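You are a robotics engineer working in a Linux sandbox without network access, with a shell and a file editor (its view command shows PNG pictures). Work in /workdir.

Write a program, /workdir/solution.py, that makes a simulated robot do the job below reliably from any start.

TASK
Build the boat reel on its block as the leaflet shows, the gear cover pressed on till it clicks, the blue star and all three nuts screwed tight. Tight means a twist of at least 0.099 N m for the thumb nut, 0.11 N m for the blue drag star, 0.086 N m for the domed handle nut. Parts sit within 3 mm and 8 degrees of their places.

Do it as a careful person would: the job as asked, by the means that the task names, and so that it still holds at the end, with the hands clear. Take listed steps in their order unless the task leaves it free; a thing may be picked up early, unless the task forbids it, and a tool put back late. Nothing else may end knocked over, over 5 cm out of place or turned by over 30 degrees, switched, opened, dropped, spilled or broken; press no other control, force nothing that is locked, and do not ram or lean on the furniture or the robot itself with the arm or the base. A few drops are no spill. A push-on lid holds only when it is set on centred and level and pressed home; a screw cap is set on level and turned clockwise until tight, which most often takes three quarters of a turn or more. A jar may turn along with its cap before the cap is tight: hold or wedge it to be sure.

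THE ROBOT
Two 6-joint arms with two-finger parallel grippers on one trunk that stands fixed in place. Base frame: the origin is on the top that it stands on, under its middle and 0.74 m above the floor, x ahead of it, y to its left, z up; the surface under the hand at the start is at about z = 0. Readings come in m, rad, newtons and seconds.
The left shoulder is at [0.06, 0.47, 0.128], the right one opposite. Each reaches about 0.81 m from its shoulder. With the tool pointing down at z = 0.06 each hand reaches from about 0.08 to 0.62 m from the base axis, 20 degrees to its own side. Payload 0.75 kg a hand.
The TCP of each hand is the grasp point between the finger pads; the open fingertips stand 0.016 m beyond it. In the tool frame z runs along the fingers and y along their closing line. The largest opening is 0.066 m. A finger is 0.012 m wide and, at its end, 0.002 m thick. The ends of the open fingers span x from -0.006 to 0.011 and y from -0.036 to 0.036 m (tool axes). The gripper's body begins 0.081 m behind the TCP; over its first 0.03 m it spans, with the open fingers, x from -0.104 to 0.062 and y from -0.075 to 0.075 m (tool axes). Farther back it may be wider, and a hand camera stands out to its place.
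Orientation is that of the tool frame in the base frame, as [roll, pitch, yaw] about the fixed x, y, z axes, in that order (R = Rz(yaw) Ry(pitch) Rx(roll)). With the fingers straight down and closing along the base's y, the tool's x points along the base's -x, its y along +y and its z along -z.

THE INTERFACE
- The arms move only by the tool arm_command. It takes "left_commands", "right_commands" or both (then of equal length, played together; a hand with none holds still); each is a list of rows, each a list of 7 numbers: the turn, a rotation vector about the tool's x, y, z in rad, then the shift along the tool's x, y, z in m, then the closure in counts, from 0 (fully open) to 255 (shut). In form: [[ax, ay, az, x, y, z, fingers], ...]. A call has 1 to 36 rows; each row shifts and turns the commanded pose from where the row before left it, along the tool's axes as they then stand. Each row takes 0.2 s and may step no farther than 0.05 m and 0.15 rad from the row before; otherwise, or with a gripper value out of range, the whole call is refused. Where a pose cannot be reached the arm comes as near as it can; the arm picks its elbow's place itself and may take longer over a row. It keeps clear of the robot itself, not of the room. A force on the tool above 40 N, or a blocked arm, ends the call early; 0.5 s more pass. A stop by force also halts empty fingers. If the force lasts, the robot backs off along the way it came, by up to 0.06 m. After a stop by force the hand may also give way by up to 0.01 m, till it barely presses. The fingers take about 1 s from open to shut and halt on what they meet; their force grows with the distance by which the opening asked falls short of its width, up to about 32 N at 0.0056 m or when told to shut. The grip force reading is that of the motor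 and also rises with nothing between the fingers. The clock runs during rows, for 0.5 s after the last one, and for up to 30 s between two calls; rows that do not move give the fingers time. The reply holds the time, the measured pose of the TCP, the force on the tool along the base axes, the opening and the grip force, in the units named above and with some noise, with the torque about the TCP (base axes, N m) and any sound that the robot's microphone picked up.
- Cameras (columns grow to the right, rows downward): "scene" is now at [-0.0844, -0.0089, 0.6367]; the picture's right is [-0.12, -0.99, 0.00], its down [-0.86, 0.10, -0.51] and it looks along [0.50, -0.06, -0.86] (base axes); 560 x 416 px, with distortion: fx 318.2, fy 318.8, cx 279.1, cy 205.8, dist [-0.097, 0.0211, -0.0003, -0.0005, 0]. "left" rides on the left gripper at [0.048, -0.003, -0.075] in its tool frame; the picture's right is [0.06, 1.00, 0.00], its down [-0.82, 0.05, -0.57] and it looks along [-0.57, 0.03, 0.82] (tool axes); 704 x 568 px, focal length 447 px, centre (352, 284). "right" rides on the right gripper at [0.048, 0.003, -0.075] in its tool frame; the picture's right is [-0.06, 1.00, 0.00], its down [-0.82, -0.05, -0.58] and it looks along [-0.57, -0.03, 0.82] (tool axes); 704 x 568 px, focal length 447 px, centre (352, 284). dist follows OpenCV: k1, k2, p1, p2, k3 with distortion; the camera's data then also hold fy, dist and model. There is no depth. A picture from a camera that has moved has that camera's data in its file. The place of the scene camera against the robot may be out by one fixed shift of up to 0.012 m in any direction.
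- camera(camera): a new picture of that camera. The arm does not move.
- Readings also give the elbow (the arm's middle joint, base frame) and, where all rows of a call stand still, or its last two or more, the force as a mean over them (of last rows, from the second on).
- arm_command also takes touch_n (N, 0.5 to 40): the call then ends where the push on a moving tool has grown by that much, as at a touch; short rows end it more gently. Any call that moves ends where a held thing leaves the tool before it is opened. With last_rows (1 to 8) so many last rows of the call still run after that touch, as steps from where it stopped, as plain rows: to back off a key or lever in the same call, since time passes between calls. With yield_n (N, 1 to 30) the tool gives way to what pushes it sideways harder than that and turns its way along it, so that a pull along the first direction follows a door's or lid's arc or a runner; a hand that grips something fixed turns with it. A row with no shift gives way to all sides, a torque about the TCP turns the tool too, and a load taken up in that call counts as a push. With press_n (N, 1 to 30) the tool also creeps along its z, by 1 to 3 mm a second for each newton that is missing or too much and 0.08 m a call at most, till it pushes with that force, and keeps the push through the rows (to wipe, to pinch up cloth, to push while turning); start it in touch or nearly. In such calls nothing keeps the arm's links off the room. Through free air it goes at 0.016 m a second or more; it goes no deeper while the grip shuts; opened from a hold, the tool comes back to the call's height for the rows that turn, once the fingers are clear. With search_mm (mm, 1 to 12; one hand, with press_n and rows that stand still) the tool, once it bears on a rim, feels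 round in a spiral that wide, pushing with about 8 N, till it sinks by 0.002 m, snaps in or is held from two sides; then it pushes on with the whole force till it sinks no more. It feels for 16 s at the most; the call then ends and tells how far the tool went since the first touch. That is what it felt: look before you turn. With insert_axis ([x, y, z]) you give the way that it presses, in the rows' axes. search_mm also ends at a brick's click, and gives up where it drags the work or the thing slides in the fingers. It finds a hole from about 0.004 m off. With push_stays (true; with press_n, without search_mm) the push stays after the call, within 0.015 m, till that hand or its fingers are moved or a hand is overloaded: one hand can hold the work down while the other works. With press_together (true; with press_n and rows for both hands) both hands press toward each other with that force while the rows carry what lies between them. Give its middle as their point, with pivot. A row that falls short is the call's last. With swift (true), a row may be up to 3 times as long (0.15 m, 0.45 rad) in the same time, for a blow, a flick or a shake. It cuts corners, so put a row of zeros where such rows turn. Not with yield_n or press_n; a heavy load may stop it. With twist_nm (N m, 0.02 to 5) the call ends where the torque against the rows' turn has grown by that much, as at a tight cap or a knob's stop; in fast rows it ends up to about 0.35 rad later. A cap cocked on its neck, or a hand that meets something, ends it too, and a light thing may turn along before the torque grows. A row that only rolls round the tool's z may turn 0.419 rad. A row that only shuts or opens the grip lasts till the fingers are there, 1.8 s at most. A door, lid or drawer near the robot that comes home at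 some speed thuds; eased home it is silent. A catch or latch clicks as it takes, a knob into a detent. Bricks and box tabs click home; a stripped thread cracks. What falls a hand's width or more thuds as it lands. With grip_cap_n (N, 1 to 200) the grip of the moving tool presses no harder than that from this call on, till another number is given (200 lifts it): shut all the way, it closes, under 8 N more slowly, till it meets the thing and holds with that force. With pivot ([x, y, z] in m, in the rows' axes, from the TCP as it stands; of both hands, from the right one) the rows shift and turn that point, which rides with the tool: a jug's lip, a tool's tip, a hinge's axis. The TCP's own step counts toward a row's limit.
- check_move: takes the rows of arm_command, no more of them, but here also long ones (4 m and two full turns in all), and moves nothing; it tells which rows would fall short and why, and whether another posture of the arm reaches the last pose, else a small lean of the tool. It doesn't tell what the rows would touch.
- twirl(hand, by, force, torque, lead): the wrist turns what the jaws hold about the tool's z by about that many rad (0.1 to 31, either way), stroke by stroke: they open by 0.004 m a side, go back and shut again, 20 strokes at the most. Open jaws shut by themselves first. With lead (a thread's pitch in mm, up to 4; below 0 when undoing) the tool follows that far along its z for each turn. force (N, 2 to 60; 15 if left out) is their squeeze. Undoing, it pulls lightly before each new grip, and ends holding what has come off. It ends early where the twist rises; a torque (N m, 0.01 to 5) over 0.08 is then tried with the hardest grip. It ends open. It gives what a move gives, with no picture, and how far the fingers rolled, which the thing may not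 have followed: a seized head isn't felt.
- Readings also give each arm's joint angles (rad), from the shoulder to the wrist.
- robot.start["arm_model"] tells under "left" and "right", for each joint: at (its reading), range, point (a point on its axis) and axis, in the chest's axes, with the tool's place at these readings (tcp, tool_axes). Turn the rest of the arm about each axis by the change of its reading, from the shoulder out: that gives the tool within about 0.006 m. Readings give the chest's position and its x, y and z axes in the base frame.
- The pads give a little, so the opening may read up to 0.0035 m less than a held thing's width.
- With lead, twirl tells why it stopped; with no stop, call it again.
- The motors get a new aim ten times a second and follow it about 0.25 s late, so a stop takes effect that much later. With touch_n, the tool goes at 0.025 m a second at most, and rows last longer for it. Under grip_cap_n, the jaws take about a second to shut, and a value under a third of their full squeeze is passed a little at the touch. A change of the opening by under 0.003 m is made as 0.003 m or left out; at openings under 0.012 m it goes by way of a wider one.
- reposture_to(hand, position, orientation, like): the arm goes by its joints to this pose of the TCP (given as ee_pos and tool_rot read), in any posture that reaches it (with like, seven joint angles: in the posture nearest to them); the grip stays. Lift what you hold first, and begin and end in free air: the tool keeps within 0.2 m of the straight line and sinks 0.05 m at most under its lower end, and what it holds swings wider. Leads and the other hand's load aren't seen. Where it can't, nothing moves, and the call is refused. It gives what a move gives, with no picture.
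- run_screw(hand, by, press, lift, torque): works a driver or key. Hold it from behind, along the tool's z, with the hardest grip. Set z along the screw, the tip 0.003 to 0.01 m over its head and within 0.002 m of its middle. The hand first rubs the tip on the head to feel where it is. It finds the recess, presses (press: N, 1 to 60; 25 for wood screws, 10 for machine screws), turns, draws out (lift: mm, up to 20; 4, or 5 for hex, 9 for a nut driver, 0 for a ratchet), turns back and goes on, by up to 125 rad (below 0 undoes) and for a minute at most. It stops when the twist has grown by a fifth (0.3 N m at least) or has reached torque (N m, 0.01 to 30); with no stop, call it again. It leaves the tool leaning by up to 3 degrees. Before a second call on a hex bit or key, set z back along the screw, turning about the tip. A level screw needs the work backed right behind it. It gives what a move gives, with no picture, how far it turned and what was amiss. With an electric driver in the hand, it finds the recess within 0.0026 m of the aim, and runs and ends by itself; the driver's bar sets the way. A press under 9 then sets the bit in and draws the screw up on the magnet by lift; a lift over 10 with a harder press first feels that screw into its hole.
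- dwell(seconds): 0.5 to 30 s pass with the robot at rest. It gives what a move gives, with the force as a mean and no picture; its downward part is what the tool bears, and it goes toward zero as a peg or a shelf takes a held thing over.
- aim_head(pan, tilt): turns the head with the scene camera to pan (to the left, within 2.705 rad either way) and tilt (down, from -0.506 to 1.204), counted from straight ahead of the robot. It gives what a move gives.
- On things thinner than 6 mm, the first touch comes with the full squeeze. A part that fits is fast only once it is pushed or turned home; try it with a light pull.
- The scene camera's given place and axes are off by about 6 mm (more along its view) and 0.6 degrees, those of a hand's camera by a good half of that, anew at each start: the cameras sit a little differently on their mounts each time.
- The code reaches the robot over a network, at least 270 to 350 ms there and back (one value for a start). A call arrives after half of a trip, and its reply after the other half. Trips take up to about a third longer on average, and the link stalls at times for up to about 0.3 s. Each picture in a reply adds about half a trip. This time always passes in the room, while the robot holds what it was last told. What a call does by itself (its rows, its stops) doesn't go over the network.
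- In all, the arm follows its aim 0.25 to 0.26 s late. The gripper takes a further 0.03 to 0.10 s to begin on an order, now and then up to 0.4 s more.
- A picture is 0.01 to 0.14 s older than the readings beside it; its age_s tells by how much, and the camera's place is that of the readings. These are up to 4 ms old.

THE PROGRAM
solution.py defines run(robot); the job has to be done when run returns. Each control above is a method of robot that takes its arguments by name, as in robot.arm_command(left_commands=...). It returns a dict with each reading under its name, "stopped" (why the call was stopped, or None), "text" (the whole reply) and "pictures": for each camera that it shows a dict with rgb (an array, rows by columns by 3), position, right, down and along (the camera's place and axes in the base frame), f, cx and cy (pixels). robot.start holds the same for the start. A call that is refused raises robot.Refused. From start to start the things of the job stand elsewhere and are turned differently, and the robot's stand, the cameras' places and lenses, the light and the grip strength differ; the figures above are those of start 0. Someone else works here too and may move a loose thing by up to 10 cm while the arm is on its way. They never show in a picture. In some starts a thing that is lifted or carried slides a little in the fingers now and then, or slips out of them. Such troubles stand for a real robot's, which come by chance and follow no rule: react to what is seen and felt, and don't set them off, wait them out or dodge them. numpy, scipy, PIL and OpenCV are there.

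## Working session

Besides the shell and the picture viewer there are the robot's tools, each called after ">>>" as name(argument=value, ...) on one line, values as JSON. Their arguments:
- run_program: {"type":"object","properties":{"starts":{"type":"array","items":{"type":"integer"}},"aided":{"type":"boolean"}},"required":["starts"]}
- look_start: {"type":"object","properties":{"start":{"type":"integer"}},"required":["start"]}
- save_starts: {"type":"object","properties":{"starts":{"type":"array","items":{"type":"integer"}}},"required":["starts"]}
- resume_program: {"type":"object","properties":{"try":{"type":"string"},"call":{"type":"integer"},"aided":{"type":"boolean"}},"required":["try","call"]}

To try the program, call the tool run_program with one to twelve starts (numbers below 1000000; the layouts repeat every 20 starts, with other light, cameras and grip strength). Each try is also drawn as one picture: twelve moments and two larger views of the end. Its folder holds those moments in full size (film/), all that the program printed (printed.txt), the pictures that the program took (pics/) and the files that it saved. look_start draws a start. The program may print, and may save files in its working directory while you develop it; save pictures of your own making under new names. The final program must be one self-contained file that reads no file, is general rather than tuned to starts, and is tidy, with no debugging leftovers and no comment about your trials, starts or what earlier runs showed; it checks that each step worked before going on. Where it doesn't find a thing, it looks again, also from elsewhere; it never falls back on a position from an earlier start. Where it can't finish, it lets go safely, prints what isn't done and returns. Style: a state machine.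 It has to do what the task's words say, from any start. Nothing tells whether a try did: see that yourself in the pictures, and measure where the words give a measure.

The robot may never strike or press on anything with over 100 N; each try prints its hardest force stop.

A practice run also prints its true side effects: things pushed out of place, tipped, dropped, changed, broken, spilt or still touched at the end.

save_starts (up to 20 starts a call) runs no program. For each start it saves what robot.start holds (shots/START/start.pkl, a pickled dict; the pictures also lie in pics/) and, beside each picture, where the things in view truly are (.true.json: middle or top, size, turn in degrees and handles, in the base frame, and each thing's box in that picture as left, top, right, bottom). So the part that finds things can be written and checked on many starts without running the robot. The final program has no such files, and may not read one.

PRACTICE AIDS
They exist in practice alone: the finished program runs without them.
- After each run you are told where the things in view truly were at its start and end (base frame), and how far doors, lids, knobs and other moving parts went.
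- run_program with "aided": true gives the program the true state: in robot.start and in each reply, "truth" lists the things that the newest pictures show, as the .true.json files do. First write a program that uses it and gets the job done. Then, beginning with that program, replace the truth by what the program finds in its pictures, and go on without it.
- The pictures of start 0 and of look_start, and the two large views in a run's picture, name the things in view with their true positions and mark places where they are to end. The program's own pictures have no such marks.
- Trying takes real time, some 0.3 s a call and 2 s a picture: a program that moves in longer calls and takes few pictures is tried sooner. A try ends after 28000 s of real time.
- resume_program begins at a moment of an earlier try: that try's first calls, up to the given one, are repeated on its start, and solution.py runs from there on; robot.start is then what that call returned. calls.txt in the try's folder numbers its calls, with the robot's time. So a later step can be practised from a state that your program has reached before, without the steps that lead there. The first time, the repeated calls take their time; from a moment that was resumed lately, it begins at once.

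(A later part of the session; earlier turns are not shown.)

```bash
cd /workdir; cat src/30_vision.py src/40_belief.py; cat dev/v5.py dev/v6.py dev/job.py dev/stub.py
```

```text
# ---------------------------------------------------------------- pictures and edge fitting

FINE_PIXELS, GLARE = 0.8, 245


def colour_cues(rgb):
    """How much of each cue's colour there is in the given pixels (last axis: r, g, b)."""
    r, g, b = rgb[..., 0], rgb[..., 1], rgb[..., 2]
    total = r + g + b + 24
    return np.stack([np.zeros_like(r), 1.5 * (b - r) / total, (r - g) / total, 1.5 * (np.minimum(r, g) - b) / total,
                     -0.25 * np.log(rgb.max(axis=-1) + 8), 0.25 * np.log(total)], axis=-1)


class View:
    """One picture, free of distortion, with the pose of its camera (x right, y down, z ahead)."""

    def __init__(self, picture):
        rgb = np.asarray(picture["rgb"], np.float32)
        self.f, self.centre = float(picture["f"]), np.array([picture["cx"], picture["cy"]], float) - 0.5
        if picture.get("dist") is not None:
            lens = np.array([[self.f, 0, self.centre[0]], [0, picture["fy"], self.centre[1]], [0, 0, 1]])
            plain = np.array([[self.f, 0, self.centre[0]], [0, self.f, self.centre[1]], [0, 0, 1]])
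            rgb = cv2.undistort(rgb, lens, np.asarray(picture["dist"], float), None, plain)
        self.rgb = np.round(cv2.GaussianBlur(rgb, (0, 0), 0.6)).astype(np.uint8)
        self.height, self.width = rgb.shape[:2]
        axes = np.c_[picture["right"], picture["down"], picture["along"]]
        self.pose = Pose(picture["position"], Rotation.from_matrix(axes).as_matrix())
        self.free = np.ones(rgb.shape[:2], bool)

    def project(self, points, pose=None):
        """Pixels and depths of points."""
        pose = pose or self.pose
        local = (points - pose.p) @ pose.R
        depth = local[..., 2]
        return local[..., :2] / np.maximum(depth, 1e-3)[..., None] * self.f + self.centre, depth

    def rays(self, pixels):
        flat = (np.asarray(pixels, float) - self.centre) / self.f
        return np.concatenate([flat, np.ones(flat.shape[:-1] + (1,))], axis=-1) @ self.pose.R.T

    def on_level(self, pixels, z):
        """The points at height z that the pixels show."""
        rays = self.rays(pixels)
        return self.pose.p + rays * ((z - self.pose.p[2]) / np.minimum(rays[..., 2], -1e-3))[..., None]

    def shows(self, pixels, depth, margin=3):
        """Which pixels lie in the picture and are not covered by the robot."""
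        u, v = pixels[..., 0], pixels[..., 1]
        inside = (depth > 0.02) & (u >= margin) & (v >= margin) & (u < self.width - margin) & (v < self.height - margin)
        return inside & self.free[np.clip(v, 0, self.height - 1).astype(int), np.clip(u, 0, self.width - 1).astype(int)]

    def sample(self, pixels):
        """Colours at a 2-d array of pixels."""
        u, v = pixels[..., 0].astype(np.float32), pixels[..., 1].astype(np.float32)
        return cv2.remap(self.rgb, u, v, cv2.INTER_LINEAR, borderMode=cv2.BORDER_REPLICATE).astype(np.float32)

    def slopes(self, pixels, ways):
        """The squared relative slope of the picture round each of the pixels, along the way given for it."""
        around = pixels[:, None] + np.array([[0, 0], [1, 0], [-1, 0], [0, 1], [0, -1]])
        ahead, behind = self.sample(around + ways[:, None]), self.sample(around - ways[:, None])
        return np.sum(((ahead - behind) / ((ahead + behind).mean(axis=2, keepdims=True) + 50)) ** 2, axis=2).mean(axis=1)


class Body:
    """A shape at a pose."""

    def __init__(self, shape, pose):
        self.shape, self.pose = shape, pose

    def hides(self, eye, points, grow=0.0):
        back = self.pose.inv()
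        return self.shape.hides(back(eye), back(points), grow)


class Edges:
    """The visible edge points of a body in a view, and the picture's edges found near each of them."""

    def __init__(self, view, body, others=(), reach=6.0, grow=0.0):
        points, tangents, outward, cues, weights = body.shape.edges(body.pose.inv()(view.pose.p))
        world = body.pose(points)
        pixels, depth = view.project(world)
        glaring = view.sample(pixels[None])[0].min(axis=1) > GLARE
        self.index = np.flatnonzero(view.shows(pixels, depth) & (weights > 0) & ~glaring)
        for other in {id(b): b for b in (body, *others)}.values():
            if len(self.index):
                self.index = self.index[~other.hides(view.pose.p, world[self.index], 0 if other is body else grow)]
        k = self.index
        self.view, self.body, self.points, self.weights, self.cues = view, body, points[k], weights[k], cues[k]
        self.pixels = pixels[k]
        along = unit(view.project(body.pose(points[k] + 0.1 * MM * tangents[k]))[0] - self.pixels)
        self.normals = along[:, ::-1] * [1, -1]
        out = view.project(body.pose(points[k] + 0.1 * MM * outward[k]))[0] - self.pixels
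        self.normals *= np.where(np.sum(self.normals * out, axis=1) < 0, -1, 1)[:, None]
        self.offsets, self.strengths = np.zeros((len(k), 4)), np.zeros((len(k), 4))
        if len(k) and reach:
            self._search(along, reach)

    def _search(self, along, reach):
        steps = np.arange(-round(reach) - 3, round(reach) + 3.01, 0.5)
        line = self.pixels[:, None] + steps[:, None] * self.normals[:, None]
        profile = sum(self.view.sample(line + side * along[:, None]) for side in (-1.2, 0, 1.2)) / 3
        slope = np.linalg.norm(profile[:, 2:] - profile[:, :-2], axis=2)[:, 4:-4]
        before, after = profile[:, 2:-8], profile[:, 8:-2]
        contrast = slope / ((before + after).mean(axis=2) / 2 + 25)
        fade = np.take_along_axis(colour_cues(before) - colour_cues(after), self.cues[:, None, None], axis=2)[..., 0]
        strength = contrast ** 2 / (contrast ** 2 + 0.09 ** 2)
        strength *= np.where(self.cues[:, None] == ANY, 1, np.clip(fade / 0.05, 0, 1))
        left, middle, right = slope[:, :-2], slope[:, 1:-1], slope[:, 2:]
        fine = 0.25 * (left - right) / np.minimum(left - 2 * middle + right, -1e-6)
        strength = strength[:, 1:-1] * ((middle >= left) & (middle > right))
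        strength *= np.sqrt(middle / (cv2.dilate(slope, np.ones((1, 13), np.uint8))[:, 1:-1] + 1e-6))
        best = np.argsort(-strength, axis=1)[:, :4]
        self.offsets = np.take_along_axis(steps[6:-6] + np.clip(fine, -0.5, 0.5), best, axis=1)
        self.strengths = np.take_along_axis(strength, best, axis=1)

    def match(self, camera, pose, spread, points=None):
        """Misfit in pixels, its weight, the points and the misfit's gradient in space."""
        world = pose(self.points if points is None else points)
        pixels, depth = self.view.project(world, camera)
        misfit = np.sum((pixels - self.pixels) * self.normals, axis=1)[:, None] - self.offsets
        belief = self.strengths * np.exp(-0.5 * (misfit / spread) ** 2)
        total = belief.sum(axis=1)
        flat = (pixels - self.view.centre) / self.view.f
        gradient = np.c_[self.normals, -np.sum(self.normals * flat, axis=1)] * (self.view.f / depth)[:, None]
        return ((belief * misfit).sum(axis=1) / (total + 1e-9), self.weights * total / (total + 0.25),
                world, gradient @ camera.R.T)

    def normal_equations(self, camera, pose, spread):
        """Hessian and gradient of the misfit for a twist of the body, allowing for a model that is a little off."""
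        misfit, weight, world, gradient = self.match(camera, pose, spread)
        rows = np.c_[gradient, np.cross(world, gradient), np.ones(len(world))]
        weight = weight / max(1.0, 0.5 * spread ** 2)
        hessian, pull = rows.T @ (rows * weight[:, None]), rows.T @ (weight * misfit)
        slack = np.zeros((7, 7))
        slack[:6, :6] = twists_about(world.mean(axis=0), np.eye(3)) * ([0.08 * MM] * 3 + [0.03 * DEG] * 3)
        slack[6, 6] = 0.3
        damp = np.linalg.inv(np.eye(7) + hessian @ slack @ slack.T)
        return (damp @ hessian)[:6, :6], (damp @ pull)[:6]

    def lengths(self):
        """How much of the picture each point stands for: less where they crowd."""
        apart = np.sum((self.pixels[:, None] - self.pixels) ** 2, axis=2)
        return self.weights / np.exp(-apart / 12).sum(axis=1)

    def jaggedness(self):
        """For each point: the share of the picture's change there that runs along the edge, not across it."""
        across, along = (self.view.slopes(self.pixels, ways) for ways in (self.normals, self.normals[:, ::-1] * [1, -1]))
        return along / (across + along + 1e-9)

    def found(self, camera, pose):
        """For each point: how clearly the picture has an edge there. A gear's rim, which weighs less, may be jagged."""
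        close, near = (self.match(camera, pose, spread)[1] / self.weights / 0.8 for spread in (1.0, 2.2))
        return np.maximum(close, near * np.clip(5 * self.jaggedness() - 0.5, 0, 1) * (self.weights < 1))

    def support(self, camera, pose):
        """The share of the visible edges that lie on an edge of the picture, and how much of them is visible."""
        if not len(self.points):
            return 0.0, 0.0
        lengths = self.lengths()
        return self.found(camera, pose) @ lengths / lengths.sum(), lengths.sum()


def boldness(view, points, outward, cues, weights, width):
    """For each of many placements (first axis): how well the colours change across the edges as expected."""
    (inner, depth), (outer, _) = view.project(points - width * outward), view.project(points + width * outward)
    seen = view.shows(inner, depth) & view.shows(outer, depth)
    inner, outer = view.sample(inner), view.sample(outer)
    change = np.linalg.norm(inner - outer, axis=-1) / ((inner + outer).mean(axis=-1) / 2 + 25)
    fade = (colour_cues(inner) - colour_cues(outer))[..., np.arange(len(cues)), cues]
    score = np.where(cues == ANY, np.minimum(change / 0.5, 1), np.clip(fade / 0.12, -0.3, 1))
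    return np.where(seen, score, 0.3) @ weights / weights.sum()
# ---------------------------------------------------------------- what is known, and how well

def spread(shift, turn, height=None, spin=None):
    """The six sigmas of a pose, from mm and degrees."""
    return np.array([shift * MM, shift * MM, (shift if height is None else height) * MM,
                     turn * DEG, turn * DEG, (turn if spin is None else spin) * DEG])


class Unknown:
    """A vector or a pose whose error has a slot in the joint covariance."""

    def __init__(self, belief, value, sigma):
        self.value = value
        size = len(belief.cov)
        self.slot = slice(size, size + len(sigma))
        belief.cov = np.pad(belief.cov, (0, len(sigma)))
        belief.unknowns.append(self)
        belief.forget(self, sigma)

    def nudge(self, step):
        self.value = self.value.nudged(step) if isinstance(self.value, Pose) else self.value + step


class Belief:
    """A Kalman filter over the arms' errors, the cameras' mounts and the places of the parts."""

    def __init__(self):
        self.cov, self.unknowns = np.zeros((0, 0)), []

    def forget(self, unknown, sigma):
        self.cov[unknown.slot, :] = self.cov[:, unknown.slot] = 0
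        self.loosen(unknown, sigma)

    def loosen(self, unknown, sigma):
        self.cov[unknown.slot, unknown.slot] += np.diag(np.square(sigma))

    def redefine(self, unknown, rows):
        """From now on the unknown's error is rows @ (all errors so far)."""
        self.cov[unknown.slot, :] = rows @ self.cov
        self.cov[:, unknown.slot] = self.cov @ rows.T

    def nudge(self, step):
        for unknown in self.unknowns:
            unknown.nudge(step[unknown.slot])

    def observe(self, rows, misfit, sigma):
        """Take in that rows @ errors = misfit, give or take sigma."""
        gain = np.linalg.solve(rows @ self.cov @ rows.T + np.diag(np.square(sigma)), rows @ self.cov).T
        self.nudge(gain @ misfit)
        self.cov -= gain @ rows @ self.cov

    def snapshot(self):
        return self.cov.copy(), [unknown.value for unknown in self.unknowns]

    def restore(self, snapshot):
        self.cov = snapshot[0].copy()
        for unknown, value in zip(self.unknowns, snapshot[1]):
            unknown.value = value

    def absorb(self, view, camera, bodies, others=(), widest=8.0, first=0.0):
        """Fit the bodies' edges to a picture, from a first step on. Gives the share and number of edge points found of each."""
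        size = len(self.cov)
        total, cov = np.zeros(size) + first, self.cov
        self.nudge(total)
        motions = [body.twists() - camera.twists() for body in bodies]
        spreads = [self._pixel_spread(view, camera, body, motion) for body, motion in zip(bodies, motions)]
        spreads = np.minimum(spreads, widest)
        while True:
            view.pose = camera.pose
            found = [Edges(view, body, (*bodies, *others), 2 + 2.5 * spread) for body, spread in zip(bodies, spreads)]
            for _ in range(3):
                info, pull, eye = np.zeros((size, size)), np.zeros(size), camera.pose
                for edges, motion, spread in zip(found, motions, spreads):
                    if len(edges.points) > 3:
                        hessian, gradient = edges.normal_equations(eye, edges.body.pose, spread)
                        info += motion.T @ hessian @ motion
                        pull -= motion.T @ gradient
                cov = np.linalg.solve(np.eye(size) + self.cov @ info, self.cov)
                step = cov @ (pull + info @ total) - total
                self.nudge(step)
                total += step
            if spreads.max() <= FINE_PIXELS:
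                break
            spreads = np.maximum(spreads * 0.6, FINE_PIXELS)
        self.cov, view.pose = (cov + cov.T) / 2, camera.pose
        return [edges.support(view.pose, edges.body.pose) for edges in found]

    def _pixel_spread(self, view, camera, body, motion):
        """How far the body may lie from where it is expected in the picture."""
        point = body.pose(body.shape.points.mean(axis=0))
        shift = np.linalg.inv(twists_about(point, np.eye(3))) @ motion
        cov = shift @ self.cov @ shift.T
        ray = point - camera.pose.p
        lateral = np.trace(cov[:3, :3]) - unit(ray) @ cov[:3, :3] @ unit(ray)
        turn = np.trace(cov[3:, 3:]) * body.shape.points.var(axis=0).sum() / 3
        return max(1.3, math.sqrt(max(lateral + turn, 0)) * view.f / np.linalg.norm(ray))

    def lock_on(self, view, camera, bodies, others=()):
        """Search widely for where the bodies, which stand together, appear in the picture, and fit them there."""
        rng, motion = np.random.default_rng(0), bodies[0].twists() - camera.twists()
        probes = []
        for body in bodies:
            points, _, outward, cues, weights = body.shape.edges(body.pose.inv()(camera.pose.p))
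            probes.append((body.pose(points[cues != ANY]), outward[cues != ANY] @ body.pose.R.T,
                           cues[cues != ANY], weights[cues != ANY]))
        points, outward, cues, weights = (np.concatenate(column) for column in zip(*probes))
        view.pose, prior = camera.pose, motion @ self.cov @ motion.T + 1e-12 * np.eye(6)
        pixel = np.linalg.norm(points.mean(axis=0) - view.pose.p) / view.f
        mean, cov = np.zeros(6), 1.5 * prior
        for width, count in ((15, 1500), (12, 500), (9, 400), (7, 300), (5.5, 300), (4, 300), (3, 300)):
            twists = rng.multivariate_normal(mean, cov, count)
            turns = Rotation.from_rotvec(twists[:, 3:]).as_matrix().transpose(0, 2, 1)
            scores = boldness(view, points @ turns + twists[:, None, :3], outward @ turns, cues, weights, width * pixel)
            scores -= 0.002 * np.sum(twists @ np.linalg.inv(prior) * twists, axis=1)
            best = twists[np.argsort(-scores)[:25]]
            mean, cov = best.mean(axis=0), 1.3 * np.cov(best.T) + 0.1 * cov
        first = self.cov @ motion.T @ np.linalg.solve(prior, mean)
        return self.absorb(view, camera, bodies, others, widest=5, first=first)
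"""Both ways round of a thumb nut in the close views of a pick, starting from the right and from the wrong belief."""
import sys,re,copy; sys.path.insert(0,'/workdir/dev')
import lib, harness
from lib import *
class Fake:
    def camera(s,camera): return s.reply
K=make_kinds(); kind=K['thumb nut']; FL=Pose([0,0,kind.height],rot_y(math.pi)); out=[]; ims=[]
for d in sorted(glob.glob('/workdir/runs/03[247]_start*'))[int(sys.argv[1])::2]:
    log=open(d+'/log.txt').read(); L=None
    for m in re.finditer(r'^PICK thumb nut (\w+) t=\d+ call (\d+).*from \[(.*?)\] tilt (\d+)\n((?:  .*\n)*)(\w+)',log,re.M):
        if m[6]!='CARRY': continue
        n0=int(m[2]); L=L or [l for l in harness.records(d+'/rec.pkl') if l[0]!='note']; res=[]
        for wrong in (0,1):
            try: j=pickle.load(open(f'{d}/ck{n0}.pkl','rb'))
            except Exception: break
            cell=j.cell; f=Fake()
            for p in cell.parts: p.kind=K[p.kind.name]; p.shape=p.kind.shape
            part=min([p for p in cell.parts if p.kind is kind],key=lambda p:np.linalg.norm((p.pose.p*1e3-np.array(m[3].split(),float))[:2]))
            if wrong: part.place.value=part.place.value*FL
            for a in cell.arms: a.robot=f
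            k=0
            for name,kw,r in L[n0+1:]:
                if name=='camera':
                    if kw['camera']=='scene': continue
                    f.reply=harness.unpack(r); v=cell.look([a for a in cell.arms if a.side==kw['camera']][0]); k+=1
                    known=[b for b in cell.bodies() if b is not part]
                    F=[Sighting(kind,p,False,[v],known) for p in (part.pose,part.pose*FL)][::1-2*wrong]
                    res.append([F[0].worth,F[0].evidence,F[1].worth,F[1].evidence,v.support[part][0]])
                    if k==3: break
                elif 'left_ee_pos' in r:
                    for a in cell.arms:
                        if a.side+'_commands' in kw or kw.get('hand')==a.side: a.take_in(r)
        if len(res)==6: out.append((d.split('/')[-1],n0,int(m[4]),np.array(res)))
pickle.dump(out,open(f'/workdir/ck/v5_{sys.argv[1]}.pkl','wb'))
import pickle,numpy as np
np.set_printoptions(precision=2,suppress=True,linewidth=200)
R=sum((pickle.load(open(f'/workdir/ck/v5_{k}.pkl','rb')) for k in (0,1)),[])
for name,lo,hi in (('up',-1,30),('lying',60,120),('flipped',150,181)):
    r=[x for x in R if lo<x[2]<hi]; A=np.array([x[3] for x in r]); print(name,len(r))
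    for k in range(6):
        print('  ','wrong belief' if k>2 else 'right belief','look',k%3,'dworth',np.sort(A[:,k,0]-A[:,k,2])[:4],'%.2f'%np.median(A[:,k,0]-A[:,k,2]),'devid',np.sort(A[:,k,1]-A[:,k,3])[:4],'%.1f'%np.median(A[:,k,1]-A[:,k,3]),'support',np.percentile(A[:,k,4],[0,50,100]))
def job(robot):
    def choose(j): return State.END
    Job.choose=choose
    try: run(robot)
    except Exception:
        import traceback; traceback.print_exc()
import sys; sys.path.insert(0,'/workdir/dev')
import os; os.environ["OMP_NUM_THREADS"]=os.environ["OPENBLAS_NUM_THREADS"]="1"
import lib, harness
exec(open('/workdir/dev/x3.py').read(),lib.__dict__)
exec(open('/workdir/dev/job.py').read(),lib.__dict__)
def run(robot):
    sys.stdout=sys.stderr=open("log.txt","w",buffering=1)
    lib.job(harness.Recorder(robot))
```

```bash
cd /workdir; python dev/v6.py; cat tools/ed.py; cat dev/x3.py | head -80; sed -n 1,127p src/35_parts.py
```

```text
up 84
   right belief look 0 dworth [0.18 0.2  0.23 0.23] 0.31 devid [6.07 7.61 8.67 8.71] 14.6 support [0.75 0.84 0.95]
   right belief look 1 dworth [0.17 0.2  0.21 0.22] 0.32 devid [7.81 8.43 8.47 9.14] 17.7 support [0.68 0.84 0.94]
   right belief look 2 dworth [0.18 0.2  0.2  0.22] 0.35 devid [8.01 8.08 9.8  9.93] 20.4 support [0.75 0.86 0.92]
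   wrong belief look 0 dworth [0.19 0.21 0.22 0.23] 0.32 devid [5.85 8.45 8.49 9.05] 14.7 support [0.38 0.49 0.66]
   wrong belief look 1 dworth [0.19 0.21 0.21 0.21] 0.30 devid [7.98 8.41 8.77 9.11] 16.8 support [0.38 0.49 0.63]
   wrong belief look 2 dworth [0.18 0.19 0.19 0.21] 0.31 devid [7.74 8.49 9.01 9.44] 18.7 support [0.39 0.49 0.77]
lying 28
   right belief look 0 dworth [0.05 0.09 0.18 0.21] 0.29 devid [2.95 3.9  7.62 7.9 ] 11.1 support [0.5  0.82 0.93]
   right belief look 1 dworth [0.01 0.05 0.18 0.19] 0.30 devid [0.73 3.23 8.43 8.56] 13.5 support [0.49 0.83 0.95]
   right belief look 2 dworth [0.07 0.15 0.18 0.18] 0.30 devid [4.57 8.   9.03 9.34] 16.0 support [0.48 0.86 0.95]
   wrong belief look 0 dworth [-0.03  0.1   0.2   0.21] 0.29 devid [-0.26  4.66  7.68  8.26] 11.0 support [0.39 0.51 0.69]
   wrong belief look 1 dworth [-0.01  0.02  0.16  0.17] 0.30 devid [1.14 1.15 7.66 8.16] 14.1 support [0.36 0.53 0.66]
   wrong belief look 2 dworth [-0.13  0.09  0.15  0.18] 0.32 devid [-3.89  5.74  8.2   9.19] 17.0 support [0.38 0.51 0.69]
flipped 11
   right belief look 0 dworth [0.15 0.25 0.28 0.3 ] 0.35 devid [ 9.99 15.08 18.42 18.99] 22.6 support [0.51 0.82 0.91]
   right belief look 1 dworth [0.21 0.25 0.29 0.29] 0.32 devid [11.32 13.69 14.89 16.61] 19.8 support [0.76 0.87 0.89]
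   right belief look 2 dworth [0.05 0.13 0.14 0.18] 0.23 devid [2.   6.   6.51 8.4 ] 11.2 support [0.82 0.88 0.93]
   wrong belief look 0 dworth [-0.1   0.11  0.28  0.28] 0.35 devid [-5.55  8.86 17.81 18.24] 22.4 support [0.34 0.49 0.8 ]
   wrong belief look 1 dworth [-0.17  0.04  0.17  0.27] 0.29 devid [-10.67   4.25   8.78  14.28] 16.8 support [0.42 0.53 0.8 ]
   wrong belief look 2 dworth [-0.13  0.05  0.11  0.13] 0.18 devid [-8.35  1.96  5.5   6.82] 9.0 support [0.48 0.59 0.79]
def sub(f,a,b):
    f='/workdir/src/'+f+'.py'*('.' not in f) if not f.startswith(('/','dev')) else f
    s=open(f).read(); assert s.count(a)==1,(f,a,s.count(a)); open(f,'w').write(s.replace(a,b))
exec(open('/workdir/dev/truthpose.py').read())
import time
def true_things(cell):
    T=cell.robot.camera(camera='scene').get('truth')
    if T is None: return []
    T=T['things'] if isinstance(T,dict) else T
    if not hasattr(cell,'B'):
        D=[t for t in T if t['name']=='steel drag disc']
        if not D: return []
        cell.B=np.array(D[0]['centre'])*[1,1,0]-[.085,0,0]
    return [dict(t,centre=np.array(t['centre'])-cell.B) for t in T]
NSHOT=[0]; JOB=[None]
def now(cell): return max(a.reply['t'] for a in cell.arms)
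def kn(p): return p.kind.name if hasattr(p,'kind') else 'leaflet'
_look=Cell.look
def look(cell,arm):
    h=JOB[0].hand if JOB[0] else None; focus=h.part if h and h.part in cell.parts else None; before=arm.pose; pb=focus.place.value if focus else None
    v=_look(cell,arm); bs=cell.bodies(); NSHOT[0]+=1; v.n=NSHOT[0]; tag=sys._getframe(2 if sys._getframe(1).f_code.co_name=='look' else 1).f_code.co_name
    im=draw(v,[Edges(v,b,bs,3) for b in ([cell.frame,focus] if focus else bs)],scale=1); label(im,f'{NSHOT[0]} {tag}'); Image.fromarray(im).save(f'L{NSHOT[0]:03d}.jpg',quality=85)
    print(f'    look {NSHOT[0]} {tag} {arm.side[0]}: arm',(arm.pose.minus(before)[:3]*1e3).round(1),('%s %s %s sup %.2f/%d'%('held' if focus.carrier is arm else 'free',kn(focus).replace(' ','_'),(focus.place.value.minus(pb)*([1e3]*3+[1/DEG]*3)).round(1),*v.support[focus]) if focus in v.support else ''),'frame %.2f/%d'%v.support[cell.frame],'ABSENT '+str(['%s %.2f/%d'%(kn(p),*v.support[p]) for p in v.absent]) if v.absent else '')
    return v
Cell.look=look
def show(s): return '%s@%s t%.0f w%.2f e%.1f'%(s.kind.name,(s.middle*1e3).round(),s.pose.tilt/DEG,s.worth,s.evidence)
_note=Search.note
def snote(self,found,views):
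    top=sorted(found,key=lambda s:-s.evidence); top=top[:1]+[s for s in top if s.differs(top[0])][:1]
    print('  note t=%.0f look %d:'%(now(self.cell),NSHOT[0]),sys._getframe(1).f_code.co_name,*[show(s)+' |' for s in top],(self.examined[-1][0]*1e3).round() if not top and self.examined else ''); _note(self,found,views)
Search.note=snote
def compare(cell):
    for t in true_things(cell):
        if t['name'] in NAMES:
            P=[p for p in cell.parts if p.kind.name==NAMES[t['name']]]
            if not P: print('  CMP MISSING',t['name'],t['centre']*1e3,t['tilt']); continue
            p=min(P,key=lambda p:np.linalg.norm(p.pose(p.kind.middle)-t['centre'])); d=(p.pose(p.kind.middle)-t['centre'])*1e3
            if np.linalg.norm(d)>3.5 or (abs(p.pose.tilt-t['tilt'])>.1 and not p.kind.two_ended): print('  CMP OFF',t['name'],t['centre']*1e3,d.round(1),round(p.pose.tilt/DEG),round(t['tilt']/DEG))
_ti=Arm.take_in
def take_in(a,reply,*v):
    if v: a.last={k:x for k,x in reply.items() if k!='pictures'}
    _ti(a,reply,*v)
Arm.take_in=take_in
_ff=Cell.find_frame
def find_frame(c,view,arm):
    b=c.frame.pose; _ff(c,view,arm); print('    FIND_FRAME %.2f/%d'%view.support[c.frame],(c.frame.pose.minus(b)*([1e3]*3+[1/DEG]*3)).round(1))
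Cell.find_frame=find_frame
def hnote(h,tag):
    arm=h.arm; r=getattr(arm,'last',arm.reply); s=arm.side; rel=h.offset
    print(f'  {tag}: t={r["t"]:.0f} gap %.1f'%(arm.gap*1e3),'Mz %.2f'%r[s+'_moment'][2],'Fz %.0f'%r[s+'_ft_force'][2],'part %s tilt %.1f yaw %.1f'%((rel.p*1e3).round(1),rel.tilt/DEG,rel.yaw/DEG),'tip',(h.place.inv()(arm.pose(TIP*UP))*1e3).round(1),'lean %.0f roll %.2f'%(math.acos(-arm.pose.R[2,2])/DEG,arm.roll),(arm.stopped or '')[:70],*[l for l in r['text'].split('\n') if 'heard' in l or 'out of reach' in l])
def noted(name):
    f=getattr(Handling,name)
    def g(h,*a,**k):
        try: return f(h,*a,**k)
        finally: hnote(h,name+' '+' '.join('%.1f'%(x*1e3 if abs(x)<1 else x) for x in a if isinstance(x,(int,float))))
    setattr(Handling,name,g)
for _n in ('close','pick','carry','centre','lower','ease_down','press','_stroke','refind','leave_seated','set_down','put_back'): noted(_n)
def stated(name):
    f=getattr(Job,name)
    def g(j):
        JOB[0]=j; h=j.hand
        if name in('search','choose') and j.cell and getattr(j.robot,'n',0):
            j.saved_n=j.robot.n+getattr(j,'n0',0); j.saved_state=name; j.saved_shot=NSHOT[0]; j.plan=None; g0=j.cell.ground; j.cell.ground=None; vs=j.views
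            pickle.dump(j,open(f'ck{j.saved_n}.pkl','wb')); j.cell.ground=g0
        print(f'{name.upper()} {h.kind.name+" "+h.arm.side if h and name!="choose" else j.todo[0].kind if j.todo else ""} t={now(j.cell) if j.cell else 0:.0f} call {getattr(j.robot,"n",0)+getattr(j,"n0",0)} cpu {time.process_time():.0f} real {time.time()-T0:.0f}'+(f' cost {j.plan.cost:.1f} from {(h.part.pose.p*1e3).round()} tilt {h.part.pose.tilt/DEG:.0f}' if name=='pick' else '')+(' | '+str(h.arm.stopped) if name=='recover' and h else ''))
        r=f(j)
        if name=='search': print('  missing',[k.name for k in j.cell.missing]); compare(j.cell)
        return r
    setattr(Job,name,g)
for _n in State:
    if _n is not State.END: stated(_n.name.lower())
T0=time.time()
def resume(robot,path,fix=None):
    j=pickle.load(open(glob.glob('/workdir/runs/'+path+'.pkl')[0],'rb')); j.robot=j.cell.robot=robot; j.n0=j.saved_n; NSHOT[0]=j.saved_shot; j.cell.map_ground()
    for a in j.cell.arms: a.robot=robot; a.stopped=None
    j.hints=[h if len(h)==3 else (h[0],j.cell.board,h[1]) for h in j.hints]
    K=make_kinds()
    for k in j.cell.kinds.values(): k.__dict__.update({a:b for a,b in K[k.name].__dict__.items()})
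    for p in j.cell.parts: p.shape=p.kind.shape
    j.todo=list(SEATS[len(SEATS)-len(j.todo):]); j.set_up=lambda:State[j.saved_state.upper()]
    Job.__getstate__=lambda s:{k:v for k,v in s.__dict__.items() if k!='set_up'}
    if fix: fix(j)
    j.run()
# ---------------------------------------------------------------- the board and the reel's parts

BOARD_TOP, BOARD_HALF = 14 * MM, np.array([150, 275]) * MM
LEAFLET_SLOPE = 1.95
SPINDLE = np.array([-60.0, 0.0, 0.0]) * MM

# The pegs and rails on the board that hold parts ready: middle, half sizes and top, in mm.
STANDS = ((0, 180, 24, 38, 21), (85, 85, 6, 6, 25), (85, 0, 6, 6, 25), (-100, -194, 6, 6, 28),
          (80, -119, 13, 4, 21), (80, -181, 13, 4, 21))


def rounded(x, y0, y1, r0, r1):
    """A box from -x to x and y0 to y1, with corners of radius r0 at y0 and r1 at y1."""
    return np.vstack([arc(x - r1, y1 - r1, r1, 0, 90, 7), arc(r1 - x, y1 - r1, r1, 90, 180, 7),
                      arc(r0 - x, y0 + r0, r0, 180, 270, 9), arc(x - r0, y0 + r0, r0, 270, 360, 9)])


def board_shape():
    return Shape().screen(box(-150, 150, -275, 275), 0, 13.5).outline(box(-147, 147, -272, 272), 14, BLUE, 200)


def leaflet_shape():
    shape, slope = Shape().segment([0, -210, 1], [0, 210, 1], [-1, 0, 0], LIGHT, 60), np.array([1, 0, LEAFLET_SLOPE])
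    for side in (1, -1):
        foot = np.array([0, side * 210, 1])
        shape.segment(foot, foot + 45 * slope, [0, side, 0], LIGHT, 20)
    return shape


def frame_shape():
    shape, block, base = Shape(), box(-51.8, 51.8, -77.1, 62.6), rounded(28.8, -34, 33.4, 16.1, 13.7)
    shape.prism(block, 14, 28.8).outline(block, 28.8, DARK, 120)
    shape.prism(base, 28.8, 41).outline(base, 41, RED, 64)
    shape.prism(box(-22, 22, 28.3, 31.8), 58, 72).prism(box(-31, 31, 37, 39), 56, 70)
    for side in (1, -1):
        clamp = box(*sorted([side * 28, side * 44]), -21, 21)
        shape.prism(clamp, 28.8, 38.7).outline(clamp, 38.7, LIGHT, 40)
        shape.ring(side * 37.2, 11, 3.3, 42.5, count=12).ring(side * 37.2, -11, 3.3, 42.5, count=12)
        for x, y, radius in ((21.9, 23.7, 4.56), (18.9, -26.2, 3.7)):
            shape.cylinder(side * x, y, radius, 41, 84.5, flank=8).ring(side * x, y, radius, 84.5, count=16)
        shape.cylinder(side * 21.9, 23.7, 2.9, 84.5, 102.3, flank=5).ring(side * 21.9, 23.7, 2.5, 102.3, count=12)
    return shape.cylinder(0, 0, 2, 41, 106.6, flank=10).ring(0, 0, 2, 106.6, count=12).ring(0, 0, 4.56, 43.6, count=16)


def plate_shape():
    edge = rounded(28.7, -53.9, 33.1, 25.8, 13.9)
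    shape = Shape().prism(edge, 0, 8).outline(edge, 8, RED, 80).ring(0, 0, 2.9, 8, RED, 12, hole=True)
    for side in (1, -1):
        shape.ring(side * 21.9, 23.7, 3.6, 8, RED, 12, hole=True)
    shape.cylinder(0, -24.5, 3.95, 8, 53.5, flank=10).ring(0, -24.5, 3.95, 53.5, count=12)
    return shape.cylinder(0, -24.5, 2.5, 53.5, 64, flank=3).ring(0, -24.5, 2.5, 63.5, count=12)


def spool_shape():
    shape = Shape().cylinder(0, 0, 24.7, 0, 2.5).cylinder(0, 0, 23.1, 2.5, 37, BRASS, 8).cylinder(0, 0, 24.7, 37, 39.5)
    shape.ring(0, 0, 24.8, 39.4, count=48).ring(0, 0, 2.9, 39.4, count=16, hole=True)
    return shape.ring(0, 0, 23.2, 3.2, BRASS, 40).ring(0, 0, 24.8, 0.8, count=40)


def thumb_nut_shape():
    shape = Shape().cylinder(0, 0, 7.8, 4, 15, flank=5).cylinder(0, 0, 5.7, 0, 4, flank=2)
    shape.ring(0, 0, 7.8, 15, count=32).ring(0, 0, 3, 15, count=20, hole=True)
    return shape.ring(0, 0, 7.8, 4, count=24).ring(0, 0, 3, 0, count=20, hole=True).ring(0, 0, 5.7, 0, count=20)


def pinion_shape():
    shape = Shape().cylinder(0, 0, 6.3, 0, 13, flank=4).ring(0, 0, 6.2, 13, count=24, weight=0.5)
    return shape.ring(0, 0, 2.8, 13.1, count=20, hole=True).ring(0, 0, 2.8, 0, count=20, hole=True).ring(0, 0, 6.2, 0, weight=0.3)


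def gear_shape():
    shape = Shape().cylinder(0, 0, 17.6, 0, 9).ring(0, 0, 17.8, 9, BRASS, 48, weight=0.3).ring(0, 0, 17.8, 0, BRASS, 48, weight=0.3)
    return shape.ring(0, 0, 4.25, 9, count=24, hole=True)


def black_disc_shape():
    shape = Shape().cylinder(0, 0, 15.1, 0.5, 3.5).ring(0, 0, 4.25, 3.5, count=20, hole=True, weight=0.3)
    return shape.ring(0, 0, 15.1, 3.5, DARK, 40).ring(0, 0, 15.1, 0.5, DARK, 40)


def steel_disc_shape():
    return Shape().cylinder(0, 0, 14.8, 0, 4).ring(0, 0, 14.8, 4, count=40).ring(0, 0, 4.25, 4, count=20, hole=True)


def egg(big, small, apart):
    angle = math.degrees(math.asin((big - small) / apart))
    return np.vstack([arc(0, apart, small, angle, 180 - angle, 13), arc(0, 0, big, 180 - angle, 360 + angle, 29)])


def cover_shape():
    edge = egg(23.5, 12.35, 24.7)
    shape = Shape().prism(edge, 0, 21.6).outline(edge, 21.6, count=64).outline(edge, 0.2, count=48)
    return shape.ring(0, 0, 10.4, 22.3, BRASS, 24).ring(0, 0, 7.76, 22.3, BRASS, 20, hole=True)


def sleeve_shape():
    shape = Shape().cylinder(0, 0, 6.8, 0, 16, BRASS, 5)
    for z in (0.1, 15.9):
        shape.ring(0, 0, 6.8, z, count=28).ring(0, 0, 4.25, z, count=20, hole=True)
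    return shape


def star_shape():
    shape = Shape().ring(0, 0, 4.24, 8.9, BLUE, 16, hole=True)
    for k in range(5):
        turn = rot_z((72 * k - 90) * DEG)
        lobe = np.array([[11.1, -5.86, 0], [24.5, -4.5, 0], [26, -2.2, 0], [26, 2.2, 0], [24.5, 4.5, 0], [11.1, 5.86, 0]]) @ turn.T
        shape.prism(np.vstack([[0, 0], lobe[:, :2]]), 0, 8.9)
        for z, cue in ((0.2, BLUE), (8.9, ANY)):
            for first, outward, count in ((0, -turn[:, 1], 5), (2, turn[:, 0], 3), (4, turn[:, 1], 5)):
                shape.segment(lobe[first] + z * UP, lobe[first + 1] + z * UP, outward, cue, count)
    return shape


def crank_shape():
    bar = np.array([[8.86, 0], [6.27, 42], [-6.27, 42], [-8.86, 0], [-6.27, -42], [6.27, -42]])
    shape = Shape().prism(bar, 0, 4).ring(0, 0, 2.75, 4, count=16, hole=True)
    for end in (1, -1):
        shape.cylinder(0, end * 41, 8.1, 14, 24, DARK, 3).cylinder(0, end * 41, 5, 4, 14).ring(0, end * 41, 7, 26.5, DARK, 16)
        for side in (1, -1):
            shape.segment([side * 8.86, 0, 4], [side * 6.8, end * 33.6, 4], [side, 0, 0], count=12)
    return shape


def domed_nut_shape():
    shape = Shape().cylinder(0, 0, 7.8, 0, 9.8, BRASS, 4).cylinder(0, 0, 5, 9.8, 12.8)
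    return shape.ring(0, 0, 7.8, 9.8, BRASS, 32).ring(0, 0, 7.8, 0.2, count=24)
```

```bash
cd /workdir; cat src/55_plan.py src/doc.txt src/00_head.py
```

```text
# ---------------------------------------------------------------- planning

REGRASP_COST = 4.0
HOVER = 0.035
SLACK = 2.5 * MM


def disc(radius):
    return cv2.getStructuringElement(cv2.MORPH_ELLIPSE, (2 * radius + 1, 2 * radius + 1))


class Terrain:
    """The height of all that stands on the table, by the millimetre, grown by several margins."""

    CORNER, SIZE = np.array([-0.45, -0.68]), (900, 1360)

    def __init__(self, ground, bodies):
        self.grown = {0: ground.copy()}
        for body in bodies:
            points = body.pose(body.shape.skin)
            np.maximum.at(self.grown[0].reshape(-1), self.cells(points), points[:, 2].astype(np.float32))
        for last, margin in ((0, 1), (1, 3), (3, 6), (6, 12)):
            self.grown[margin] = cv2.dilate(self.grown[last], disc(margin - last))

    @classmethod
    def bare(cls, feet, leaflet):
        """The heights of the board with its stands, the leaflet behind it, the arms' feet and the mast between them."""
        x, y = np.indices(cls.SIZE) + cls.CORNER[:, None, None] / MM
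        heights = np.where((np.abs(x) <= BOARD_HALF[0] / MM) & (np.abs(y) <= BOARD_HALF[1] / MM), BOARD_TOP / MM, 0.0)
        behind, aside = ((x - leaflet.p[0] / MM) * leaflet.R[0, k] + (y - leaflet.p[1] / MM) * leaflet.R[1, k] for k in (0, 1))
        heights = np.maximum(heights, np.clip(LEAFLET_SLOPE * behind + 3, 0, 270) * (np.abs(aside) < 216))
        for cx, cy, half_x, half_y, top in STANDS:
            heights[(np.abs(x - cx) <= half_x) & (np.abs(y - cy) <= half_y)] = top
        mast = np.mean([foot([-SHOULDER[0], 0, 0]) for foot in feet], axis=0)
        posts = [(mast, 72, 20), (mast, 38, 600)] + [(foot.p, *size) for foot in feet for size in ((112, 18), (80, 260))]
        for centre, radius, top in posts:
            heights[np.hypot(x - centre[0] / MM, y - centre[1] / MM) < radius] = top
        return (heights * MM).astype(np.float32)

    def cells(self, points):
        index = ((points[..., :2] - self.CORNER.astype(points.dtype)) * 1000 + 0.5).astype(np.int32)
        return np.clip(index[..., 0], 0, self.SIZE[0] - 1) * self.SIZE[1] + np.clip(index[..., 1], 0, self.SIZE[1] - 1)

    def height(self, points, margin=0):
        return self.grown[margin].reshape(-1)[self.cells(points)]

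    def covers(self, eye, points):
        """Which of the points something that stands on the board or the table hides from the eye."""
        shares = np.linspace(0, 0.95, 50)[:, None, None] ** 2
        rays = points + shares * (eye - points)
        return (self.height(rays, 3) > np.maximum(rays[..., 2], BOARD_TOP + 1 * MM)).any(axis=0)

    def headroom(self, points, p, R, margins):
        """For each margin and tool pose: how far the lowest of the tool's points is over the terrain."""
        world = points.astype(np.float32) @ R.astype(np.float32).transpose(0, 2, 1) + p.astype(np.float32)[:, None]
        cells = self.cells(world)
        return [(world[..., 2] - self.grown[margin].reshape(-1)[cells]).min(axis=1) for margin in margins]

    def crowding(self, fingers, p, R):
        """The cost of being near things at these tool poses; infinite at a collision."""
        costs = []
        for first in range(0, len(p), 500):
            some = slice(first, first + 500)
            at1, at3, at6 = self.headroom(fingers, p[some], R[some], (1, 3, 6))
            hand6, hand12 = self.headroom(HAND_POINTS, p[some], R[some], (6, 12))
            cost = 1.5 * (at1 < 1.9 * MM) + 2.0 * (at3 < 0.5 * MM) + 0.7 * (at6 < 0) + 1.5 * (hand12 < 12 * MM)
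            costs.append(np.where((at1 < 0.9 * MM) | (hand6 < 4 * MM), np.inf, cost))
        return np.concatenate(costs) if costs else np.zeros(0)

    def free_spots(self, radius, count=8):
        """Places on the board with room round them, spread over its middle."""
        free = cv2.distanceTransform((np.abs(self.grown[0] - BOARD_TOP) < 1 * MM).astype(np.uint8), cv2.DIST_L2, 5) * MM
        grid = np.array([(x, y, BOARD_TOP) for x in np.arange(-0.09, 0.11, 0.008) for y in np.arange(-0.24, 0.241, 0.008)])
        room = free.reshape(-1)[self.cells(grid)] - radius
        worth = np.where(room > 12 * MM, np.minimum(room, 0.035) - 0.1 * np.abs(grid[:, 1]), -np.inf)
        spots = []
        while len(spots) < count and worth.max() > -np.inf:
            spots.append(grid[np.argmax(worth)])
            worth[np.linalg.norm(grid - spots[-1], axis=1) < 0.055] = -np.inf
        return spots


def approach(R):
    """The way up from a grip that keeps the fingers off the part: square to their closing line."""
    return unit(UP - R[..., 1] * R[..., 2:, 1])


def strain(arm, p, R, care):
    """The cost of the arm's posture: a stretched arm is inexact, joints need room, and the hand has to clear the shoulder."""
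    room, bend = arm.room(p, R), arm.joints_for(p, R)[..., 2]
    corners = (p - arm.shoulder)[..., :2, None] + R[..., :2, :] @ HAND_CORNERS.T
    cost = (care * (np.maximum(1.3 - bend, 0) / 0.3) ** 2 + 0.5 * np.maximum(1 - room / 0.06, 0) ** 2
            + np.clip((0.15 - np.linalg.norm(corners, axis=-2).min(axis=-1)) / 0.018, 0, 3) ** 2)
    return np.where(room > 0.004, cost, np.inf)


def upright(arm, point, pivot):
    """The cost and the orientation, at roll 0, that is as near to upright as the arm can be with the tool's pivot at point."""
    leans = np.array([[0, 0, 0]] + [rot_z(way * DEG)[0] * lean * DEG for lean in np.arange(1, 12) for way in range(0, 360, 30)])
    R = np.array([rot(lean) @ DOWN for lean in leans])
    p = point - R @ pivot
    cost = strain(arm, p, R, 1.0) + 50 * (arm.room(p, R) < 0.01) + np.sum(leans ** 2, axis=1) / (3 * DEG) ** 2
    k = np.argmin(cost)
    return cost[k], R[k] @ rot_z(-arm.mirror * arm.joints_for(p[k], R[k])[5])


def hold_costs(arm, terrain, fingers, poses, holds, rise=HOVER, care=0.5, upright=0.0):
    """The cost of holding a part at each of the poses (rows) by each of the holds (columns), and rising from there."""
    part_p, part_R = np.array([pose.p for pose in poses]), np.array([pose.R for pose in poses])
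    R = (part_R[:, None] @ np.array([hold.R for hold in holds])).reshape(-1, 3, 3)
    p = (part_p[:, None] + np.array([hold.p for hold in holds]) @ part_R.transpose(0, 2, 1)).reshape(-1, 3)
    lean, cost = np.arccos(np.clip(-R[:, 2, 2], -1, 1)), np.full(len(p), np.inf)
    k = np.flatnonzero((lean < 54 * DEG) & (np.abs(R[:, 2, 1]) < 0.48))
    high = p[k] + rise * approach(R[k])
    cost[k] = (np.maximum(strain(arm, p[k], R[k], care), strain(arm, high, R[k], care * (rise != HOVER)))
               + (lean[k] / (35 * DEG)) ** 2 + upright * (lean[k] / (4 * DEG)) ** 2 + 8 * R[k, 2, 1] ** 2)
    k = np.flatnonzero(cost < 60)
    cost[k] += terrain.crowding(fingers, p[k], R[k])
    k = np.flatnonzero((cost < 60) & (np.abs(R[:, 2, 1]) > 0.05))
    cost[k] += terrain.crowding(fingers, p[k] + 0.6 * HOVER * approach(R[k]), R[k])
    return np.where(cost < 60, cost, np.inf).reshape(len(poses), len(holds))


class Plan:
    """The cheapest way to bring a part to its seat: straight, or by setting it down and taking it anew."""

    def __init__(self, arms, terrain, kind, seat, place, straight=True):
        self.arms, self.terrain, self.kind, self.seat, self.straight = arms, terrain, kind, seat, straight
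        spins = ROUND if kind.torque else kind.twins
        self.spins = [Pose(R=rot_z(2 * math.pi * k / spins)) for k in range(spins)]
        self.seats = [place * spin for spin in self.spins]
        self.stages, self.stage_values = [], np.zeros(0)

    def _seat_costs(self, arm, holds, higher=0.0):
        leave = self.seat.leave + (0 if self.kind.torque else higher)
        return hold_costs(arm, self.terrain, self.kind.fingers, [pose.shifted(leave * UP) for pose in self.seats], holds,
                          self.seat.top - leave + 8 * MM, care=2.0, upright=bool(self.kind.torque))

    def _onward(self, arm, holds, higher=0.0):
        """The cost of the rest of the way, for each seat and stage (rows) and each hold (columns), letting go that much higher."""
        costs = self._seat_costs(arm, holds, higher) + (0 if self.straight else np.inf)
        if not self.stages:
            return costs
        stages = [pose.shifted(higher * UP) for pose in self.stages]
        return np.vstack([costs, hold_costs(arm, self.terrain, self.kind.fingers, stages, holds) + self.stage_values[:, None]])

    def _add_stages(self, tipped):
        """Work out, for places where the part could be set down, what it costs to go on from there."""
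        kind, groups = self.kind, []
        for n, spot in enumerate(self.terrain.free_spots(kind.radius)):
            for k in range(12):
                ways = [(Pose(), 0 if kind.twins == ROUND else k)]
                if tipped and kind.rolls:
                    lying = Pose([-kind.height / 2, 0, kind.radius], rot_y(math.pi / 2))
                    ways += [(lying, 20 + k), (lying * Pose(R=rot_z(math.pi)), 20 + k)]
                    ways += [(Pose(kind.height * UP, rot_y(math.pi)), 40)] * (kind.name == "thumb nut")
                self.stages += [Pose(spot, rot_z(k * 30 * DEG)) * way for way, _ in ways]
                groups += [50 * n + group for _, group in ways]
        if not self.stages:
            return
        costs = [hold_costs(arm, self.terrain, kind.fingers, self.stages, kind.holds) for arm in self.arms]
        onward = [self._seat_costs(arm, kind.holds).min(axis=0) for arm in self.arms]
        own = np.array([hold.cost for hold in kind.holds])
        for _ in range(4):
            best = np.full(max(groups) + 1, np.inf)
            for cost, rest in zip(costs, onward):
                np.minimum.at(best, groups, (cost + own + rest).min(axis=1))
            self.stage_values = best[groups] + REGRASP_COST
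            onward = [np.minimum(rest, (cost + self.stage_values[:, None]).min(axis=0)) for cost, rest in zip(costs, onward)]

    def _best_grasp(self, likenesses, holds, shun):
        options, widths = [(np.inf, None)], [hold.width for hold in holds] + [self.kind.height] * bool(self.kind.rolls)
        fingers = finger_points(min(hold.width for hold in holds), min(max(widths) + 6 * MM, OPEN))
        for arm in self.arms:
            picks = hold_costs(arm, self.terrain, fingers, likenesses, holds) + [hold.cost for hold in holds]
            for R in (R for shunned_arm, R in shun if shunned_arm is arm):
                alike = np.einsum("lij,hij->lh", [like.R.T @ R for like in likenesses], [hold.R for hold in holds]) > 2.85
                picks += 4.0 * alike
            usable = [k for k in np.argsort(picks.min(axis=0))[:80] if np.isfinite(picks[:, k].min())]
            if usable:
                totals = picks[:, usable].min(axis=0) + self._onward(arm, [holds[k] for k in usable]).min(axis=0)
                k = usable[np.argmin(totals)]
                options.append((totals.min(), (arm, likenesses[np.argmin(picks[:, k])], holds[k], picks[:, k].min())))
        return min(options, key=lambda option: option[0])

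    def grasp(self, pose, shun=()):
        """The arm, a likeness of the part's pose and the hold on that; or None. Tool poses like those in shun cost more."""
        likenesses = self.kind.likenesses(pose)
        self.cost, best = self._best_grasp(likenesses, self.kind.holds, shun)
        if self.cost > REGRASP_COST + 1:
            self._add_stages(tipped=pose.tilt > 60 * DEG)
            self.cost, best = self._best_grasp(likenesses, self.kind.holds, shun)
        if best is None or best[3] > 5:
            self.cost, best = min((self.cost, best), self._best_grasp(likenesses, self.kind.odd_holds(), shun),
                                  key=lambda option: option[0])
        if best is None:
            self.straight = False
            self.cost, best = self._best_grasp(likenesses, self.kind.rough_holds(), shun)
        return best and best[:3]

    def destination(self, arm, hold):
        """Where to bring the part that the arm holds so: its seat and its turn there, or no seat and a pose; or None."""
        def onward():
            return np.minimum(self._onward(arm, [hold]), self._onward(arm, [hold], SLACK) + 2)[:, 0]

        costs = onward()
        if costs.min() > REGRASP_COST + 3 and not self.stages:
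            self._add_stages(tipped=hold.R[2, 2] > -0.6)
            costs = onward()
        best = np.argmin(costs)
        return (self.seat if best < len(self.seats) else None, (self.spins + self.stages)[best]) if np.isfinite(costs[best]) else None


def route(arm, terrain, goal, points):
    """Joint readings that lead the tool up, over everything with these of its points, and down to goal."""
    end = arm.joints_for(goal.p, goal.R)
    count = math.ceil(max(np.abs((end - arm.q) * [20, 20, 16, 10, 10, 8]).max(), 1))
    plain = [arm.pose_at(q) for q in np.linspace(arm.q, end, count + 1)]
    R = np.array([pose.R for pose in plain])
    wrists = np.array([pose.p for pose in plain]) - HAND * R[:, :, 2] - arm.shoulder
    reach, lifts = np.maximum(np.linalg.norm(wrists, axis=1), 0.58), np.zeros(count + 1)
    for _ in range(4):
        height = wrists[:, 2] + lifts
        inward = np.minimum(np.sqrt(np.maximum(reach ** 2 - height ** 2, 0)) / np.linalg.norm(wrists[:, :2], axis=1), 1)
        p = arm.shoulder + np.c_[wrists[:, :2] * inward[:, None], height] + HAND * R[:, :, 2]
        lack = 12 * MM - terrain.headroom(points, p, R, (12,))[0]
        if lack.max() < 1 * MM:
            break
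        needs = maximum_filter1d(lifts + np.clip(lack, 0, 0.12), 3)
        lifts = np.minimum(np.maximum.accumulate(needs), np.maximum.accumulate(needs[::-1])[::-1])
    across = np.clip(arm.joints_for(p, R), JOINTS_LOW - 0.1, JOINTS_HIGH)
    across[:, 5] = np.linspace(arm.q[5], end[5], count + 1)
    rise = arm.line(arm.q, arm.pose_at(across[0]), 0.025, False) if lifts[0] > 1 * MM else []
    return rise + list(across[1:]) + arm.line(across[-1], goal, 0.02, True)


def vantage(arm, terrain, point, distance, shun=()):
    """The cost and the tool pose of a good view of the point from that far, unlike the views from the eyes in shun."""
    mount = arm.camera.place.value
    R = np.array([level(yaw * DEG) @ rot_y(lean * DEG) for yaw in range(0, 360, 15) for lean in (-10, 0, 10, 20, 30)])
    p = point - R @ mount([0, -0.1 * distance, distance])
    sights = unit(p + R @ mount.p - point)
    cost = strain(arm, p, R, 0.3) + 4 * (1 - sights[:, 2]) + 0.15 * np.abs(arm.joints_for(p, R) - arm.q).sum(axis=1)
    for eye in shun:
        cost += 3 * np.exp((sights @ unit(eye - point) - 1) / 0.1)
    rays = point + np.linspace(0.015, distance, 30)[:, None, None] * sights
    cost += 3 * (terrain.height(rays, 6) > rays[..., 2] + 10 * MM).any(axis=0)
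    cost[p[:, 2] < 0.09] = np.inf
    cost[terrain.headroom(np.vstack([HAND_POINTS, finger_points(OPEN, OPEN)]), p, R, (12,))[0] < 25 * MM] = np.inf
    return cost.min(), Pose(p[np.argmin(cost)], R[np.argmin(cost)])
Builds the boat reel on its block, part by part in the leaflet's order.

The arms' readings are too inexact for these small parts, so each picture is fitted with edge models of the
board, the reel and the loose parts, and one Kalman filter keeps the errors of the arms, the cameras' mounts
and the places of the parts. The job itself is the state machine at the end of this file: it finds the parts,
takes one (setting it down to turn it or hand it over if need be), slides it on to its pin, presses or screws it
home, and sees that it sits before it goes on. Lengths are in m and angles in rad unless noted.
import contextlib
import copy
import enum
import itertools
import math
import re

import cv2
import numpy as np
from numpy.lib.stride_tricks import sliding_window_view
from scipy.ndimage import maximum_filter1d
from scipy.optimize import linear_sum_assignment
from scipy.spatial.transform import Rotation

MM = 1e-3
DEG = math.pi / 180
UP = np.array([0.0, 0.0, 1.0])
```

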